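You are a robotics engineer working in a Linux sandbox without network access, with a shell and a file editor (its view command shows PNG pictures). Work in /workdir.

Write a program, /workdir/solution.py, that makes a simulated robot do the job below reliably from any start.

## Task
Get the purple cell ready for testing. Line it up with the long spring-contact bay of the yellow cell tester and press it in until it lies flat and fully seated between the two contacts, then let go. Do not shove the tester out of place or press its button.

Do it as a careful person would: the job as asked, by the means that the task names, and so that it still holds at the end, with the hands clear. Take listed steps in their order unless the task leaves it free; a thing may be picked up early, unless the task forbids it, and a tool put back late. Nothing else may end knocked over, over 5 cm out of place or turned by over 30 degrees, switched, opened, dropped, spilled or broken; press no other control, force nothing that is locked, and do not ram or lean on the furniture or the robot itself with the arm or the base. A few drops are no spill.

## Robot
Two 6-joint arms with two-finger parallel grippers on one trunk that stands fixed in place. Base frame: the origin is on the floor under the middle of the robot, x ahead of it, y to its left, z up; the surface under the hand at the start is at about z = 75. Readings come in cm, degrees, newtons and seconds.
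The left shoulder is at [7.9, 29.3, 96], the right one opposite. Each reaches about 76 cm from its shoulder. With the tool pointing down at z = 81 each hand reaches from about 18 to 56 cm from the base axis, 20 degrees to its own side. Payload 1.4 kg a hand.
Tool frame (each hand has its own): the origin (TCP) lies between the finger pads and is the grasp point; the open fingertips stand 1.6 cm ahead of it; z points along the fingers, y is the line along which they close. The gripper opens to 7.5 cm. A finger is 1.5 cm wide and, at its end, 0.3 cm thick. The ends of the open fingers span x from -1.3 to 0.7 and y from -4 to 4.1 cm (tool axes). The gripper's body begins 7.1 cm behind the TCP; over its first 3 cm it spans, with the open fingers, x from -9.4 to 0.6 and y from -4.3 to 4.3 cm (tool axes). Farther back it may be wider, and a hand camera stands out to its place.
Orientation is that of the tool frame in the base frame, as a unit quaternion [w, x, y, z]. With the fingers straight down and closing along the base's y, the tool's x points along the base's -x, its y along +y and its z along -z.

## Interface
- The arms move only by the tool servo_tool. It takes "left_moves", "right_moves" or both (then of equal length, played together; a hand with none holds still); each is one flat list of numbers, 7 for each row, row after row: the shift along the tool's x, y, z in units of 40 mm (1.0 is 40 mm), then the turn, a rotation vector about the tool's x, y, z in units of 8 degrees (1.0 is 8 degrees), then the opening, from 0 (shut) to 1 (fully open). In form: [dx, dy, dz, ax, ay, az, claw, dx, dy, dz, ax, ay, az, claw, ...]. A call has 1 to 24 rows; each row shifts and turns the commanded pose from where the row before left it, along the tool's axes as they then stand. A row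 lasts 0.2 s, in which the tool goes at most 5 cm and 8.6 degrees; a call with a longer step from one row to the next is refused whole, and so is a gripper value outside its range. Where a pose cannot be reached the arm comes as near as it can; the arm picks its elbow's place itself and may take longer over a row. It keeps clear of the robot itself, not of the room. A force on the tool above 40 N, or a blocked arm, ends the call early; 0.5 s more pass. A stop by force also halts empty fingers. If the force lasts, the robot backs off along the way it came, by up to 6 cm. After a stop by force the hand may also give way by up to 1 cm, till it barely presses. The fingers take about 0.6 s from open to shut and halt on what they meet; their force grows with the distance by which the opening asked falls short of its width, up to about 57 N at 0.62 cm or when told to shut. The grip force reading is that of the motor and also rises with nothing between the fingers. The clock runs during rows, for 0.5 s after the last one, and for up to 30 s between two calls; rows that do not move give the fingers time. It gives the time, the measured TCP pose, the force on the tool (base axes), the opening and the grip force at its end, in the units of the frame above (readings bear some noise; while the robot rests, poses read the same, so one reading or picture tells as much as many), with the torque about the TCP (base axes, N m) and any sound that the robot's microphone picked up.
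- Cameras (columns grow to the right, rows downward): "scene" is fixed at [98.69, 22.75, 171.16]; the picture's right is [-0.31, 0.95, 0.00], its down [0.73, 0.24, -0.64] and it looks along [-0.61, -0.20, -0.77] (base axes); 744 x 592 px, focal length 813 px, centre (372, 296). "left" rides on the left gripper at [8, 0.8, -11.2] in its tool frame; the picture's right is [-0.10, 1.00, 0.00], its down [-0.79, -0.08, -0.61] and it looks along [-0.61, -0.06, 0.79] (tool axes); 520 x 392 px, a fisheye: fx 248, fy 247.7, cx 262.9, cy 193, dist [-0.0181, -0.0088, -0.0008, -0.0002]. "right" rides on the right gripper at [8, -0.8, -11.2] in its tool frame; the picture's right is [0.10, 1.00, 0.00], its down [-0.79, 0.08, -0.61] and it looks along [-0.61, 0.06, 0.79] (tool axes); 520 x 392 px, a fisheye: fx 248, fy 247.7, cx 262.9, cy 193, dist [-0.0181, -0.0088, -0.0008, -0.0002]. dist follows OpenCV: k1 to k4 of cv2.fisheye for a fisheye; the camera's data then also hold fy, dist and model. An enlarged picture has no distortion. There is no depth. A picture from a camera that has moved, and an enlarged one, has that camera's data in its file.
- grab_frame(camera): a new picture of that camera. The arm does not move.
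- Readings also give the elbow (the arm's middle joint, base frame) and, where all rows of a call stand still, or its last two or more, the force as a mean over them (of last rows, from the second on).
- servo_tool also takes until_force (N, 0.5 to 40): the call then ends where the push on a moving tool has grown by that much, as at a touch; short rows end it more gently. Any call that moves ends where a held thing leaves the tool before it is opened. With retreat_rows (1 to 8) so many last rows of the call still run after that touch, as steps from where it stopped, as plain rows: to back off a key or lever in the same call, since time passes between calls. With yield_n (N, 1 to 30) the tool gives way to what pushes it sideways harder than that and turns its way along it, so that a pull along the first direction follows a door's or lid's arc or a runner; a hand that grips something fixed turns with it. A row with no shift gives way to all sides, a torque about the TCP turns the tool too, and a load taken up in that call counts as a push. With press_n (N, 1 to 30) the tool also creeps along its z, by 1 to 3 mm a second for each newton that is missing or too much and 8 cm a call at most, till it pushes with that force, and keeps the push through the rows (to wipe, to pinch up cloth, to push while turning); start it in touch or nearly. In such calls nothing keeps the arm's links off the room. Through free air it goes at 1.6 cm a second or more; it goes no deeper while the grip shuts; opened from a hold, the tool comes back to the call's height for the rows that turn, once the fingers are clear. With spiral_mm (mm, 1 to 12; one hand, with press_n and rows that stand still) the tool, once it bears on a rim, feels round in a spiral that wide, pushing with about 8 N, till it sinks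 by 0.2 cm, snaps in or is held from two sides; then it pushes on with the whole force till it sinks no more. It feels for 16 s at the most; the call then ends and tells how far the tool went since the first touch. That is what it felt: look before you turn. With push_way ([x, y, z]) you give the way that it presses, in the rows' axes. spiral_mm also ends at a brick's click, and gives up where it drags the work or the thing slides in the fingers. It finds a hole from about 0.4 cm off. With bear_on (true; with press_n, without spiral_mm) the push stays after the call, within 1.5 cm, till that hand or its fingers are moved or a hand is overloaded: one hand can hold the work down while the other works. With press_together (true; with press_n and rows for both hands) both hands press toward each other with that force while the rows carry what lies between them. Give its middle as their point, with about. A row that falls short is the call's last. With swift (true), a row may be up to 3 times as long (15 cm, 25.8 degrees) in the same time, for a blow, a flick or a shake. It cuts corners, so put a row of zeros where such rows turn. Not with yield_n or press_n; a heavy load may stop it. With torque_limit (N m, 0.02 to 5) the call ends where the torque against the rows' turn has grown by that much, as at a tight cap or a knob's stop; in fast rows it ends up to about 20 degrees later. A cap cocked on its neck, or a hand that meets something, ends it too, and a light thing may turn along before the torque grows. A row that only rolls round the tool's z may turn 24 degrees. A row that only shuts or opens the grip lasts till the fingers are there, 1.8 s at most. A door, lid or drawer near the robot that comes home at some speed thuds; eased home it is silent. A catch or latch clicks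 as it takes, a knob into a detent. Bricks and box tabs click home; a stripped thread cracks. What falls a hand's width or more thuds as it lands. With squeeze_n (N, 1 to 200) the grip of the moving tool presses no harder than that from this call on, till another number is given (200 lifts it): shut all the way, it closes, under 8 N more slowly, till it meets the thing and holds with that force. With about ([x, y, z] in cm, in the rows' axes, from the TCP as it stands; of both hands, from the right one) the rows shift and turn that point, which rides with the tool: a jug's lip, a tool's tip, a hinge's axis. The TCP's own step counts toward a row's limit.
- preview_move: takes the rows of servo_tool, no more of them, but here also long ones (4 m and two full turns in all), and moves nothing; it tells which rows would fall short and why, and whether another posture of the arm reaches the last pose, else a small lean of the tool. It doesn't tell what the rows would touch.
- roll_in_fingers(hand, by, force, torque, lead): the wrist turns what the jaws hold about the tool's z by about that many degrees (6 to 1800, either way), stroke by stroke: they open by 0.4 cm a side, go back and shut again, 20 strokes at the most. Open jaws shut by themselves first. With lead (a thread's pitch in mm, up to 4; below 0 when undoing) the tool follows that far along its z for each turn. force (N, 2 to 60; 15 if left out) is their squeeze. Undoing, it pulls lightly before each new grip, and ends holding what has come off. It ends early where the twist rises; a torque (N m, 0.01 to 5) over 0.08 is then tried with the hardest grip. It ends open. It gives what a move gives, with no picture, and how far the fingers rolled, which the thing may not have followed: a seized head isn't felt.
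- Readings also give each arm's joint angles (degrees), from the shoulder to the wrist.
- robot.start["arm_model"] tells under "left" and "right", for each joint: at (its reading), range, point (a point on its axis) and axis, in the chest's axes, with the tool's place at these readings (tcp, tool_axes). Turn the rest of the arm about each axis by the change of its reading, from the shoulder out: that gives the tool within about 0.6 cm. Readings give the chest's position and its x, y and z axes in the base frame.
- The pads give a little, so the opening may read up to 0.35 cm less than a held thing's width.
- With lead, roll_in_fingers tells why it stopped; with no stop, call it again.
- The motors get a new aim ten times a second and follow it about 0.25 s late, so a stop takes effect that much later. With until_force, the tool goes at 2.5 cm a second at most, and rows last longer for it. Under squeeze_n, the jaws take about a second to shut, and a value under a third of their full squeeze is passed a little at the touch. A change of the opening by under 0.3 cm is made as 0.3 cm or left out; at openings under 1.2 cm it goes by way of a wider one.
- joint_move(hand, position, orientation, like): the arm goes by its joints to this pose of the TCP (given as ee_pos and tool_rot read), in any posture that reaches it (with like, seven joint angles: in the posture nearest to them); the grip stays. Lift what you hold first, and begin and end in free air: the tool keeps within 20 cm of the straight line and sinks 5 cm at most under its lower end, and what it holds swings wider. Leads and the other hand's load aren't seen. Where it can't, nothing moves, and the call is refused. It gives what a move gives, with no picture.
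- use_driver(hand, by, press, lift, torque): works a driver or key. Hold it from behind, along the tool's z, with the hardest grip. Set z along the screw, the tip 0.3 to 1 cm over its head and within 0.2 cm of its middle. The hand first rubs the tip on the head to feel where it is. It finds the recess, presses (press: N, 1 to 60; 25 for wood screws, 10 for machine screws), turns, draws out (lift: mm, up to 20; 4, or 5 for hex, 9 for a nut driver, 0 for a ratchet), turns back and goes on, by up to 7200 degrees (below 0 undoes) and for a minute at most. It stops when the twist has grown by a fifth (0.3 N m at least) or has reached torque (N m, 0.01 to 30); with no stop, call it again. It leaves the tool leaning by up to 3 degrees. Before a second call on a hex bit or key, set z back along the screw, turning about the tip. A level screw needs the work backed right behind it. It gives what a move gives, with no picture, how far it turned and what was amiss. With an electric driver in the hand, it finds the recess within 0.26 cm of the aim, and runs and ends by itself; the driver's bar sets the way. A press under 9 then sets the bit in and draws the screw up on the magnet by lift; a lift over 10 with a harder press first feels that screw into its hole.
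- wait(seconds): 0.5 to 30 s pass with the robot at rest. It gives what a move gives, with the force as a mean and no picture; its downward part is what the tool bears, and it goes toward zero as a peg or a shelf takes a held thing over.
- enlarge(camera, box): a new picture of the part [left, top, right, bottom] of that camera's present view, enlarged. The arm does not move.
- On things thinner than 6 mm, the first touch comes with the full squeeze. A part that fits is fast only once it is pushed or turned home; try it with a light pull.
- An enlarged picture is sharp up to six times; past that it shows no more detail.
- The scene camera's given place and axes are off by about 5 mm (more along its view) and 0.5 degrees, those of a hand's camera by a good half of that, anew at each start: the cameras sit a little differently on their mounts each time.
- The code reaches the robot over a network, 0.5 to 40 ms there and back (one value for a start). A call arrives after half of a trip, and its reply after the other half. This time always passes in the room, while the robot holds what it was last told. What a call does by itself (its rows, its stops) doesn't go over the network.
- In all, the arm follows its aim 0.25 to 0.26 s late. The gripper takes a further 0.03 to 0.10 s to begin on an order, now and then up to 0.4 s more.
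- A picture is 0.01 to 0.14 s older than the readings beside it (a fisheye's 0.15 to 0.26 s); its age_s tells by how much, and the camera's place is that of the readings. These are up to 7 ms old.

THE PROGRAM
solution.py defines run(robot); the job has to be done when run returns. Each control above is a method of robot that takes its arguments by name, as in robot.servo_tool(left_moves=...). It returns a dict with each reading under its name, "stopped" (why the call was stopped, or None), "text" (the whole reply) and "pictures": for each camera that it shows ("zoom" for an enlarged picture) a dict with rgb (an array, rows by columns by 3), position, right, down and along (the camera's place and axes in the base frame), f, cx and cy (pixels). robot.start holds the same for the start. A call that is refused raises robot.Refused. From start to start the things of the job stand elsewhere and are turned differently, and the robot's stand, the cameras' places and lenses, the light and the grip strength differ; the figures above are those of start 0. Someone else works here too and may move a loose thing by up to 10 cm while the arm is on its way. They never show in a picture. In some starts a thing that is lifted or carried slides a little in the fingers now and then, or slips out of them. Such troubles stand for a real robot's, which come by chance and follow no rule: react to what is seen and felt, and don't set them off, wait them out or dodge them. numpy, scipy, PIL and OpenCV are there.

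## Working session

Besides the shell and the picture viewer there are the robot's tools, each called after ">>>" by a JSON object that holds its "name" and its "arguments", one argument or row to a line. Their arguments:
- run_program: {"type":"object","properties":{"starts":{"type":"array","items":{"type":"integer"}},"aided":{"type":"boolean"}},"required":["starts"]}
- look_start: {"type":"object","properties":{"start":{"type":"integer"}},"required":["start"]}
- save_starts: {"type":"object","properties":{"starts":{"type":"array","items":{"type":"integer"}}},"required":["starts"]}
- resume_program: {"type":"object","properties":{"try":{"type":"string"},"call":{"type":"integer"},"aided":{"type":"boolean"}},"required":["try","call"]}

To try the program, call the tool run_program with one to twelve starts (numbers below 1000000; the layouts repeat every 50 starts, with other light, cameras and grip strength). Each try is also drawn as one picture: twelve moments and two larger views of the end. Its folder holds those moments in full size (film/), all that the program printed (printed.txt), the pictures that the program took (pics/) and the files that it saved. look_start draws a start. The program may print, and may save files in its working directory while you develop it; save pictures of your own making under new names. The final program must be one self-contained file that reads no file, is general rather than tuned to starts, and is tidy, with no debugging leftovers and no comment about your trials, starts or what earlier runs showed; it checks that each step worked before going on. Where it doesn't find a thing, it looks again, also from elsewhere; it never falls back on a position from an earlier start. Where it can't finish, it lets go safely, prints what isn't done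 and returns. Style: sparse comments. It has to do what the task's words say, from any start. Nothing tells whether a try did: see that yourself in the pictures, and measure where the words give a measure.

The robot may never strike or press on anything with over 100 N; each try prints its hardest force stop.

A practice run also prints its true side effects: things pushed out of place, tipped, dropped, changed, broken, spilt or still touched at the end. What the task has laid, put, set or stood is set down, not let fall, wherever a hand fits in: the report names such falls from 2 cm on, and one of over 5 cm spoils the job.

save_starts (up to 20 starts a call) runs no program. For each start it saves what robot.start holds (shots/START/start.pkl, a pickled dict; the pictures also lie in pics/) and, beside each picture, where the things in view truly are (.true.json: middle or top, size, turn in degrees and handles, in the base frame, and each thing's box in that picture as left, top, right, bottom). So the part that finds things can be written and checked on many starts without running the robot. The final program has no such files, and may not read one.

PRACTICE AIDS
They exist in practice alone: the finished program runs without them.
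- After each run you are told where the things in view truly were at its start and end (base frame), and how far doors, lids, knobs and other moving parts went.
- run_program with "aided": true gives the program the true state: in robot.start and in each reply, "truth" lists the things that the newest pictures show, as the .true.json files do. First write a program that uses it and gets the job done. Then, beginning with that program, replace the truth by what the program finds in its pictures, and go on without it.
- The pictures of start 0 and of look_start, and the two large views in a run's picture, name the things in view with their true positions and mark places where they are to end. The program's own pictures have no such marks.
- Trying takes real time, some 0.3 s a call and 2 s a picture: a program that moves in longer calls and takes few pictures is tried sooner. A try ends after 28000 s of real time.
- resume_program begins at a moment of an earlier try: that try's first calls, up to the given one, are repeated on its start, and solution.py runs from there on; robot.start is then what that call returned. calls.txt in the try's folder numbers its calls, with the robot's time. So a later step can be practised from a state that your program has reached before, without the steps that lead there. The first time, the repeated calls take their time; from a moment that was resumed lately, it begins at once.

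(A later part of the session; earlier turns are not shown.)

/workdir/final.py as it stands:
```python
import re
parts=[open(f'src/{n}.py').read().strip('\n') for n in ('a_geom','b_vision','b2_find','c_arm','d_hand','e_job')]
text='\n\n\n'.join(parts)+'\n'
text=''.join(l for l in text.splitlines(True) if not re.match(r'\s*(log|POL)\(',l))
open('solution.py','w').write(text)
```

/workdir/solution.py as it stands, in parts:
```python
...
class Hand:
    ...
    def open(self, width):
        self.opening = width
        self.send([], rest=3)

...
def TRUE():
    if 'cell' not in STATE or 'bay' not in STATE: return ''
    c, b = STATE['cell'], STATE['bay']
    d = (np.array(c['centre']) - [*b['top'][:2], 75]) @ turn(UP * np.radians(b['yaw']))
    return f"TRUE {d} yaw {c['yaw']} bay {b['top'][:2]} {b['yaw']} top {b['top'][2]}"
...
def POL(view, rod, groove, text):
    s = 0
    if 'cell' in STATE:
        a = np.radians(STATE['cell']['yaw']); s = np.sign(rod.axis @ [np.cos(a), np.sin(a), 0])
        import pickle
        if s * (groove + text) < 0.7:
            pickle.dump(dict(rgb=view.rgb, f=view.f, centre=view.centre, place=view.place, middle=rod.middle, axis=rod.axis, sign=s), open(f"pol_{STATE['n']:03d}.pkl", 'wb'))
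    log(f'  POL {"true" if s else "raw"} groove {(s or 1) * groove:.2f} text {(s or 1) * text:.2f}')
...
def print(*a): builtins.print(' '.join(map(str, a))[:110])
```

```bash
cd /workdir && python final.py && python - <<'EOF'
import ast,re
s=open('solution.py').read(); L=s.splitlines()
print(len(L),'lines; longest',max(map(len,L)))
t=ast.parse(s)
print('leftovers:',[ (i+1,l) for i,l in enumerate(L) if re.search(r'\blog\(|TRUE|POL\(|truth|open\([\'"]|pickle|trial|start \d|TODO|debug',l) and 'np.log' not in l])
names=[n.name for n in ast.walk(t) if isinstance(n,(ast.FunctionDef,ast.ClassDef))]
print('unused:',[n for n in names if len(re.findall(r'\b'+n+r'\b',s))<2 and not n.startswith('__')])
for f in ast.walk(t):
    if isinstance(f,ast.FunctionDef):
        st={n.id for n in ast.walk(f) if isinstance(n,ast.Name) and isinstance(n.ctx,ast.Store)}
        ld={n.id for n in ast.walk(f) if isinstance(n,ast.Name) and isinstance(n.ctx,ast.Load)}
        if st-ld-{'_'}: print(f.name,st-ld)
print([l for l in L if 'print(' in l])
EOF
cp solution.py /tmp/final_051.py; sed -n 80,505p solution.py
```

```text
1361 lines; longest 119
leftovers: []
unused: []
['                    print("The cell is seated in the tester.")', '        print(f"Not done: the cell is not seated, because {problem}.")']
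# ---------------------------------------------------------------- pictures

class View:
    """A pinhole picture; place is the camera's pose in the base frame, as read."""

    def __init__(self, picture):
        self.rgb = np.ascontiguousarray(picture["rgb"], dtype=np.uint8)
        self.f, self.centre = picture["f"], np.array([picture["cx"], picture["cy"]]) - 0.5
        self.place = camera_pose(picture)
        self.smooth = balanced(cv2.GaussianBlur(self.rgb.astype(np.float32), (0, 0), 1.0))

    def pixels(self, points):
        return self.centre + self.f * points[..., :2] / points[..., 2:]

    def rays(self, pixels):
        return unit(np.concatenate([(pixels - self.centre) / self.f,
                                    np.ones(pixels.shape[:-1] + (1,))], -1))

    def colours(self, pixels):
        pixels = pixels.astype(np.float32)
        return cv2.remap(self.smooth, pixels[..., 0], pixels[..., 1], cv2.INTER_LINEAR,
                         borderMode=cv2.BORDER_REPLICATE)

    def inside(self, pixels, margin=3):
        return np.all((pixels > margin) & (pixels < np.array(self.rgb.shape[1::-1]) - 1 - margin), -1)

    def on_level(self, pixels, height):
        rays = self.rays(pixels) @ self.place[:3, :3].T
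        return self.place[:3, 3] + rays * ((height - self.place[2, 3]) / np.minimum(rays[..., 2:], -0.05))

    def edges(self, pixels, normals, weights, reach):
        """Offset and strength of the steepest rise in weighted colour along each normal."""
        steps = np.arange(-reach - 3, reach + 3.1, 0.5)
        line = pixels[:, None] + steps[:, None] * normals[:, None]
        side = np.stack([-normals[:, 1], normals[:, 0]], -1)[:, None]
        colours = sum(self.colours(line + k * side) for k in (-2, 0, 2)) / 3
        slope = 2 * gaussian_filter1d((colours * weights[:, None]).sum(-1), 1.5, axis=1, order=1)
        slope, steps = slope[:, 5:-5], steps[5:-5]
        peak = np.clip(slope.argmax(1), 1, len(steps) - 2)
        a, b, c = (slope[np.arange(len(peak)), peak + k] for k in (-1, 0, 1))
        offset = steps[peak] + 0.5 * np.clip(0.5 * (a - c) / np.minimum(a - 2 * b + c, -1e-6), -1, 1)
        return offset, np.where((np.abs(offset) < reach) & self.inside(pixels), b, 0)


def camera_pose(picture):
    axes = np.column_stack([picture["right"], picture["down"], picture["along"]])
    return pose(Rotation.from_matrix(axes).as_matrix(), picture["position"])


def raw_pixels(picture, points):
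    """Where points in a camera's own frame lie in its unenlarged picture."""
    across = np.maximum(np.hypot(points[:, 0], points[:, 1]), 1e-9)
    angle = np.arctan2(across, points[:, 2])
    if picture.get("model") == "fisheye":
        radius = angle * (1 + sum(k * angle ** (2 * i + 2) for i, k in enumerate(picture["dist"])))
    else:
        radius = np.tan(np.minimum(angle, 1.4))
    return [picture["cx"], picture["cy"]] + picture["f"] * points[:, :2] * (radius / across)[:, None]


def balanced(image):
    """The image without its colour cast, as judged from the dark greys of the table and the robot."""
    colours = image[::4, ::4].reshape(-1, 3)
    most, least = colours.max(1), colours.min(1)
    greys = colours[(most > 18) & (most < 130) & (least > 0.5 * most)]
    if len(greys) < 300:
        return image
    return image / np.clip(np.median(greys / greys.mean(1, keepdims=True), 0), 0.75, 1.3)


def hue_sat_value(colours):
    hsv = cv2.cvtColor(colours.astype(np.float32), cv2.COLOR_RGB2HSV)
    return hsv[..., 0], hsv[..., 1], hsv[..., 2]


def is_purple(colours):
    h, s, v = hue_sat_value(colours)
    return (h > 247) & (h < 292) & (s > 0.3) & (s * v > 14)


def is_yellow(colours):
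    h, s, v = hue_sat_value(colours)
    return (h > 30) & (h < 64) & (s > 0.48) & (v > 45)


def blobs(mask, join):
    """Pixel lists of the mask's patches, largest first; gaps up to join pixels are bridged."""
    mask = cv2.morphologyEx(mask.astype(np.uint8), cv2.MORPH_OPEN, np.ones((2, 2), np.uint8)) & mask
    size = int(join) | 1
    joined = cv2.dilate(mask, cv2.getStructuringElement(cv2.MORPH_ELLIPSE, (size, size)))
    count, labels = cv2.connectedComponents(joined)
    labels = labels * mask
    sizes = np.bincount(labels.ravel(), minlength=count)
    return [np.argwhere(labels == i)[:, ::-1].astype(float)
            for i in np.argsort(-sizes[1:])[:12] + 1 if sizes[i] >= 25]


# ---------------------------------------------------------------- the tester

def tester_edges(eye):
    """Points on the tester's sharp edges, their directions, and the colour that rises to their left."""
    lines = []

    def box(x0, x1, y0, y1, z, weights, sides="brtl", spacing=0.12):
        corners = [(x0, y0, z), (x1, y0, z), (x1, y1, z), (x0, y1, z)]
        lines.extend((corners[i], corners[(i + 1) % 4], weights, spacing)
                     for i in range(4) if "brtl"[i] in sides)

    bright, black = (0.3, 0.4, 0.3), (-0.5, -0.5, 0)
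    box(-2.4, 2.4, 4.0, 6.0, 1.26, bright)
    box(-2.6, 2.6, 3.8, 6.2, 1.22, black)
    box(-2.16, -0.72, 4.125, 5.125, 1.26, (0, -0.5, -0.5), "btl")
    box(-0.72, 0.72, 4.125, 5.125, 1.26, (0, 0, -1), "bt")
    box(0.72, 2.16, 4.125, 5.125, 1.26, (-0.6, 0, -0.4))
    box(-3.1, 0.1, 1.7, 3.0, 1.26, bright)
    box(-3.3, 0.3, 1.5, 3.2, 1.22, black)
    box(2.71, 3.19, -0.6, 0.6, POST, (1, -1, 0), spacing=0.05)
    box(-3.19, -2.71, -0.6, 0.6, POST, (-1, 0, 1), "bt", 0.05)
    box(-3.135, -2.765, -0.06, 0.06, POST, (0.5, 0.5, 0), spacing=0.04)
    box(2.765, 3.135, -0.06, 0.06, POST, (0, 0.5, 0.5), "lr", 0.04)
    box(2.89, 3.01, -0.185, 0.185, POST, (0, 0.5, 0.5), "bt", 0.04)
    for low, high in ((0.81, 1.04), (-1.04, -0.81)):
        box(-2.5, 2.5, low, high, DECK if eye[1] < low else RAIL, black, "b", 0.2)
        box(-2.5, 2.5, low, high, DECK if eye[1] > high else RAIL, black, "t", 0.2)
    out = []
    for a, b, weights, spacing in lines:
        a, b = np.array(a), np.array(b)
        shares = np.linspace(0, 1, max(2, int(np.linalg.norm(b - a) / spacing)) + 2)[1:-1]
        out += [(a + s * (b - a), unit(b - a), weights) for s in shares]
    return [np.array(column, float) for column in zip(*out)]


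def tester_plan(scale):
    """Top view of the tester, 9 cm square about (0, 2.5), as maps of yellow, pale, red and green."""
    plan = np.zeros((9 * scale, 9 * scale, 4), np.float32)
    for x0, x1, y0, y1, colour in (
            (-3.8, 3.8, -1.5, 3.7, 0), (-3, 3, 3.7, 6.6, 0), (-2.6, 2.6, 3.8, 6.2, None),
            (-2.4, 2.4, 4, 6, 1), (-2.16, -0.72, 4.1, 5.1, 2), (-0.72, 0.72, 4.1, 5.1, 0),
            (0.72, 2.16, 4.1, 5.1, 3), (-3.3, 0.3, 1.5, 3.2, None), (-3.1, 0.1, 1.7, 3, 1),
            (1.4, 2.6, 1.9, 3.1, None), (-3.2, 3.2, -1.05, 1.05, None), (-2.6, 2.6, -0.75, 0.75, 0)):
        patch = plan[round((7 - y1) * scale):round((7 - y0) * scale),
                     round((x0 + 4.5) * scale):round((x1 + 4.5) * scale)]
        patch[:] = 0 if colour is None else np.eye(4)[colour]
    return plan - plan.mean((0, 1))


def match_tester(view, guess, angles, sizes, scale=10):
    """Rough pose of the tester in the camera's frame: the best match of its plan near a guess."""
    middle = np.array([0, 2.5, DECK])
    steps = (np.arange(15 * scale) + 0.5) / scale - 7.5
    x, y = np.meshgrid(steps, -steps)
    pixels = view.pixels(apply(guess, np.stack([x, y, 0 * x], -1) + middle))
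    colours = view.colours(pixels) * view.inside(pixels, 0)[..., None]
    h, s, v = hue_sat_value(colours)
    yellow = is_yellow(colours)
    if yellow.sum() < 3 * scale ** 2:
        return None
    light = np.percentile(v[yellow], 60)
    maps = np.stack([yellow, (s < 0.3) & (v > 0.7 * light), ((h < 18) | (h > 340)) & (s > 0.4) & (v > 45),
                     (h > 105) & (h < 175) & (s > 0.33) & (v > 40)], -1).astype(np.float32)
    plan, best = tester_plan(scale), None
    half = (len(steps) - 1) / 2
    for angle in angles:
        for size in sizes:
            warp = cv2.getRotationMatrix2D((half, half), -angle, size)
            scores = cv2.matchTemplate(cv2.warpAffine(maps, warp, maps.shape[:2]), plan, cv2.TM_CCORR)
            _, score, _, corner = cv2.minMaxLoc(scores)
            if best is None or score > best[0]:
                spot = cv2.invertAffineTransform(warp) @ [*(np.array(corner) + (len(plan) - 1) / 2), 1]
                best = score, angle, size, (spot - half) / scale
    _, angle, size, (dx, dy) = best
    R = guess[:3, :3] @ turn(np.radians(angle) * UP)
    return pose(R, size * apply(guess, middle + [dx, -dy, 0]) - R @ middle)


def fit_tester(view, guess, tilt_doubt):
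    """Pose of the tester in the camera's frame from its edges, and how many of them agree."""
    T, per_cm = guess, view.f / guess[2, 3]
    for reach in (0.3, 0.2, 0.12, 0.06, 0.04, 0.03):
        reach = max(2.5, reach * per_cm)
        points, directions, weights = tester_edges(inverse(T)[:3, 3])
        pixels = view.pixels(apply(T, points))
        along = unit(view.pixels(apply(T, points + 0.01 * directions)) - pixels)
        normals = np.stack([along[:, 1], -along[:, 0]], -1)
        offset, strength = view.edges(pixels, normals, weights, reach)
        good = strength > max(3.0, 0.15 * np.percentile(strength, 90))
        if good.sum() < 30:
            return T, 0
        points, normals, found = points[good], normals[good], (pixels + offset[:, None] * normals)[good]
        scale = max(0.5, reach / 6)

        def misses(x):
            candidate = T @ pose(turn(x[3:]), x[:3])
            off = ((view.pixels(apply(candidate, points)) - found) * normals).sum(1)
            return np.r_[softened(off, scale), scale * (guess[:3, 2] @ candidate[:3, :2]) / np.radians(tilt_doubt)]

        fit = least_squares(misses, np.zeros(6), method="lm", x_scale=[1, 1, 1, 0.2, 0.2, 0.2], max_nfev=150)
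        T = T @ pose(turn(fit.x[3:]), fit.x[:3])
    return T, int((np.abs(fit.fun[:-2]) < 0.65).sum())


def softened(misses, scale):
    """Residuals whose squares add up to a Cauchy loss."""
    return np.sign(misses) * scale * np.sqrt(np.log1p((misses / scale) ** 2))


# ---------------------------------------------------------------- the cell

class Rod:
    """The middle of the cell's purple body and the direction of its axis."""

    def __init__(self, middle, axis):
        self.middle, self.axis = np.asarray(middle, float), unit(np.asarray(axis, float))

    def seen_from(self, T):
        return Rod(apply(T, self.middle), T[:3, :3] @ self.axis)

    def toward(self, direction):
        return Rod(self.middle, self.axis if self.axis @ direction >= 0 else -self.axis)

    def across(self):
        """Unit vectors across the axis: toward the frame's origin, and to the side."""
        near = unit(self.axis * (self.middle @ self.axis) - self.middle)
        return near, np.cross(self.axis, near)

    def changed(self, x):
        near, side = self.across()
        return Rod(self.middle + x[:3], self.axis + x[3] * near + x[4] * side)


def cell_outline(rod, faces=True):
    """Points and normals round the outline of a cell given in the camera's frame, with or without its end faces."""
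    near, side = rod.across()
    limb = np.arccos(min(0.9, CELL_R / max(-(rod.middle @ near), 1e-6)))
    inner_half, inner_r = CELL_HALF - CELL_ROUND, CELL_R - CELL_ROUND
    points, normals = [], []
    for sign in (-1, 1):
        normal = np.cos(limb) * near + sign * np.sin(limb) * side
        points.append(rod.middle + np.outer(np.linspace(-2.25, 2.25, 46), rod.axis) + CELL_R * normal)
        normals.append(np.tile(normal, (46, 1)))
        end, out = rod.middle + sign * inner_half * rod.axis, sign * rod.axis
        beyond = faces and end @ out < 0
        angles = np.linspace(limb, 2 * np.pi - limb, 32) if beyond else np.linspace(-limb, limb, 32)
        radial = np.outer(np.cos(angles[1:-1]), near) + np.outer(np.sin(angles[1:-1]), side)
        rim = end + inner_r * radial
        height = np.abs((rim * radial).sum(1, keepdims=True) + CELL_ROUND)
        normal = unit(radial * np.maximum(-end @ out if beyond else end @ out, 0.3 * height) + height * out)
        points.append(rim + CELL_ROUND * normal)
        normals.append(normal)
    return np.vstack(points), np.vstack(normals)


def fit_hull(view, patch, rod, prior):
    """The cell in the camera's frame, roughly, from the hull of its purple patch."""
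    angles = np.linspace(0, 2 * np.pi, 72, endpoint=False)
    directions = np.array([np.cos(angles), np.sin(angles)])
    hull = cv2.convexHull(patch.astype(np.float32))[:, 0]
    extent, whole = (hull @ directions).max(0), view.inside(hull[(hull @ directions).argmax(0)], 1)
    per_cm = view.f / rod.middle[2]
    for scale in (0.5 * per_cm, 0.06 * per_cm):
        def misses(x):
            candidate = rod.changed(x)
            off = (view.pixels(cell_outline(candidate)[0]) @ directions).max(0) - extent
            return np.r_[softened(off * whole, scale), 0.3 * max(scale, 0.25 * per_cm) * prior(candidate)]

        rod = rod.changed(least_squares(misses, np.zeros(5), method="lm", max_nfev=200).x)
    return rod


def fit_edges(view, rod, prior, faces, reaches):
    """The cell in the camera's frame from its edges, and the share of its outline that agrees."""
    per_cm = view.f / rod.middle[2]
    for reach in reaches:
        reach = max(2.5, reach * per_cm)
        points, outward = cell_outline(rod, faces)
        pixels = view.pixels(points)
        normals = unit(view.pixels(points - 0.01 * outward) - pixels)
        offset, strength = view.edges(pixels, normals, np.tile([0.2, -1, 0.8], (len(pixels), 1)), reach)
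        found = pixels + offset[:, None] * normals
        good = (strength > 1.5) & is_purple(view.colours((found + 3.5 * normals)[None]))[0]
        if good.sum() < 20:
            return rod, 0.0
        scale = max(0.7, reach / 6)

        def misses(x):
            candidate = rod.changed(x)
            off = ((view.pixels(cell_outline(candidate, faces)[0]) - found) * normals).sum(1)
            return np.r_[softened(off * good, scale), 1.5 * scale * prior(candidate)]

        fit = least_squares(misses, np.zeros(5), method="lm", max_nfev=200)
        rod = rod.changed(fit.x)
    agreeing = (good & (np.abs(fit.fun[:len(good)]) < 1.0)).reshape(2, -1)
    return rod, float(agreeing.mean() - 0.15 * (agreeing[:, 46:].sum(1) < 5).sum())


def fit_cell(view, patch, guess, side, doubts, faces=True):
    """The cell in the base frame and the share of its outline that agrees.

    The doubts of the guess are those of its place lengthwise, to the side and upward, and of its
    direction to the side and upward.
    """
    frame = np.array([guess.axis, side, np.cross(guess.axis, side)]) @ view.place[:3, :3]
    first = guess.seen_from(inverse(view.place))

    def prior(rod):
        return np.r_[frame @ (rod.middle - first.middle), frame[1:] @ rod.axis] / doubts

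    fits = [fit_edges(view, fit_hull(view, patch, first, prior), prior, faces, (0.14, 0.08, 0.05, 0.04)),
            fit_edges(view, first, prior, faces, (0.3, 0.14, 0.08, 0.05, 0.04))]
    fits = [(rod, share * (np.abs(prior(rod)).max() < 4)) for rod, share in fits]
    rod, share = max(fits, key=lambda fit: fit[1] - 0.003 * np.sum(prior(fit[0]) ** 2))
    return rod.seen_from(view.place).toward(guess.axis), share


def lying_cells(view, height):
    """Purple patches of about a cell's size, each with the rod it would be at that height."""
    per_cm = view.f / np.linalg.norm(view.on_level(np.array(view.rgb.shape[1::-1]) / 2, height) - view.place[:3, 3])
    found = []
    for patch in blobs(is_purple(view.smooth), max(3, 0.25 * per_cm)):
        spots = view.on_level(cv2.convexHull(patch.astype(np.float32))[:, 0], height)
        box = cv2.minAreaRect(spots[:, :2].astype(np.float32))
        corners = cv2.boxPoints(box)
        axis = max(corners[1] - corners[0], corners[2] - corners[1], key=np.linalg.norm)
        filled = len(patch) / max(cv2.contourArea(cv2.convexHull(patch.astype(np.float32))), 1)
        if 3.2 < max(box[1]) < 8 and 0.8 < min(box[1]) < 3.2 and filled > 0.45:
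            found.append((patch, Rod([*box[0], height], [*axis, 0])))
    return found


def find_tester(view, guess, turns):
    """The tester's pose in the base frame, looked for near a guess and within so many degrees of its turn."""
    T = inverse(view.place) @ guess
    if turns > 12:
        T = match_tester(view, T, range(-turns, turns, 10), (0.92, 1, 1.08), scale=5)
    if T is not None:
        T = match_tester(view, T, range(-9, 10, 3), (0.94, 1, 1.06))
    if T is None:
        return None
    T, agreeing = fit_tester(view, T, 5)
    return view.place @ T if agreeing > 280 and (view.place @ T)[2, 2] > 0.97 else None


def yellow_spots(view):
    """Guesses at the tester's pose, one for each large yellow patch."""
    spots = [view.on_level(patch.mean(0), TABLE + DECK) for patch in blobs(is_yellow(view.smooth), 9)[:4]]
    return [pose(p=spot - [0, 2.5, DECK]) for spot in spots]


def loose_cell(view, height):
    """The cell in the base frame, lying about level at about this height, or None."""
    for patch, guess in lying_cells(view, height):
        if view.inside(patch, 2).all():
            rod, share = fit_cell(view, patch, guess, np.cross(UP, guess.axis), (9, 9, 3, 1, 0.1))
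            if share > 0.45:
                return rod
    return None


def expected_cell(view, guess, side, doubts, faces=True):
    """The cell in the base frame near a good guess, and the share of it seen; shade may split its patch."""
    rod = guess.seen_from(inverse(view.place))
    per_cm = view.f / rod.middle[2]
    line = view.pixels(rod.middle + np.outer(np.linspace(-2.2, 2.2, 12), rod.axis))
    patches = [patch for patch in blobs(is_purple(view.smooth), 0.2 * per_cm)
               if len(patch) > 0.08 * per_cm ** 2 and np.linalg.norm(line - patch.mean(0), axis=1).min() < 2 * per_cm]
    if sum(map(len, patches)) < 1.2 * per_cm ** 2:
        return guess, 0.0
    return fit_cell(view, np.vstack(patches), guess, unit(side - guess.axis * (side @ guess.axis)), doubts, faces)


def plus_ahead(view, rod):
    """Above zero if the axis points to the plus end, which has a groove and toward which the print runs."""
    seen = rod.seen_from(inverse(view.place))
    along, angles = np.arange(-2.6, 2.601, 0.02), np.radians(np.arange(-60, 61, 3))
    ring = CELL_R * np.column_stack([np.cos(angles), np.sin(angles)]) @ seen.across()
    skin = view.colours(view.pixels(seen.middle + ring[:, None] + along[:, None] * seen.axis))
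    light = np.log(skin.mean(-1) + 5)
    ripple = np.median(np.abs(gaussian_filter1d(light, 1, axis=1) - gaussian_filter1d(light, 3, axis=1)), 0)
    ahead, behind = (ripple[np.abs(along - end) < 0.11].mean() + 0.001 for end in (2.14, -2.14))

    pale = skin[..., 1] / (skin[..., 2] + 10)
    ink = np.clip(pale - np.percentile(pale[:, np.abs(along) < 2.2], 30, axis=1, keepdims=True), 0, 0.3)
    ink = (ink - cv2.morphologyEx(ink, cv2.MORPH_OPEN, np.ones((1, 17))))[:, np.abs(along) < 2.05]
    ink = np.pad(cv2.blur(ink, (9, 3)), ((20, 20), (0, 0))).astype(np.float32)
    span = along[np.abs(along) < 1.91]
    words = np.zeros((33, len(span)), np.float32)
    for row, first, last in ((4, -1.58, -0.02), (4, 0.35, 1.08), (4, 1.27, 1.65), (18, -1.1, -0.22), (18, -0.05, 1.1)):
        words[row:row + 11, (span > first) & (span < last)] = 1
    words = (words - words.mean()) / np.linalg.norm(words - words.mean()) / (np.linalg.norm(ink) + 1)
    forth, back = (cv2.matchTemplate(ink, pattern.astype(np.float32), cv2.TM_CCORR).max()
                   for pattern in (words, words[::-1, ::-1]))
    return np.log(ahead / behind) + 6 * (forth - back)


def bare_places(view, cell, screens):
    """Places on the bare table round the cell, with room for the fingers; near and roomy ones first.

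    The screens are balls, each a centre and a radius, that may hide the table.
    """
    steps = np.arange(-100, 101) / 4
    x, y = np.meshgrid(steps, steps)
    grid, eye = cell.middle * [1, 1, 0] + np.stack([x, y, TABLE + 0 * x], -1), view.place[:3, 3]
    points, rays = apply(inverse(view.place), grid), unit(grid - eye)
    pixels = view.pixels(points)
    seen = view.inside(pixels) & (points[..., 2] > 0)
    for centre, radius in screens:
        if np.linalg.norm(centre - eye) > radius:
            seen &= rays @ (centre - eye) < np.sqrt(np.sum((centre - eye) ** 2) - radius ** 2)
    colours = view.colours(pixels)
    light = cv2.GaussianBlur(np.log(colours + 25), (0, 0), 0.8)
    rough = np.hypot(*np.gradient(light, axis=(0, 1))).max(-1) > 0.1
    own = cv2.dilate((is_purple(colours) & (np.hypot(x, y) < 9)).astype(np.uint8), np.ones((11, 11))) > 0
    room = cv2.distanceTransform((~rough & seen | own).astype(np.uint8), cv2.DIST_L2, 5) / 4
    labels = cv2.connectedComponents((room > 1.5).astype(np.uint8))[1]
    home = np.bincount(labels[own & (abs(x) <= 4) & (abs(y) <= 4)], minlength=2)[1:]
    fit = (labels == home.argmax() + 1) & home.any() & (room > 3.5) & (x % 2 == 0) & (y % 2 == 0)
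    return grid[fit][np.argsort((np.hypot(x, y) - 4 * np.minimum(room, 7))[fit])] + CELL_R * UP


# ---------------------------------------------------------------- the arms

class Chain:
    """Kinematics of one arm."""

    def __init__(self, start, name):
        model = start["arm_model"][name]
```

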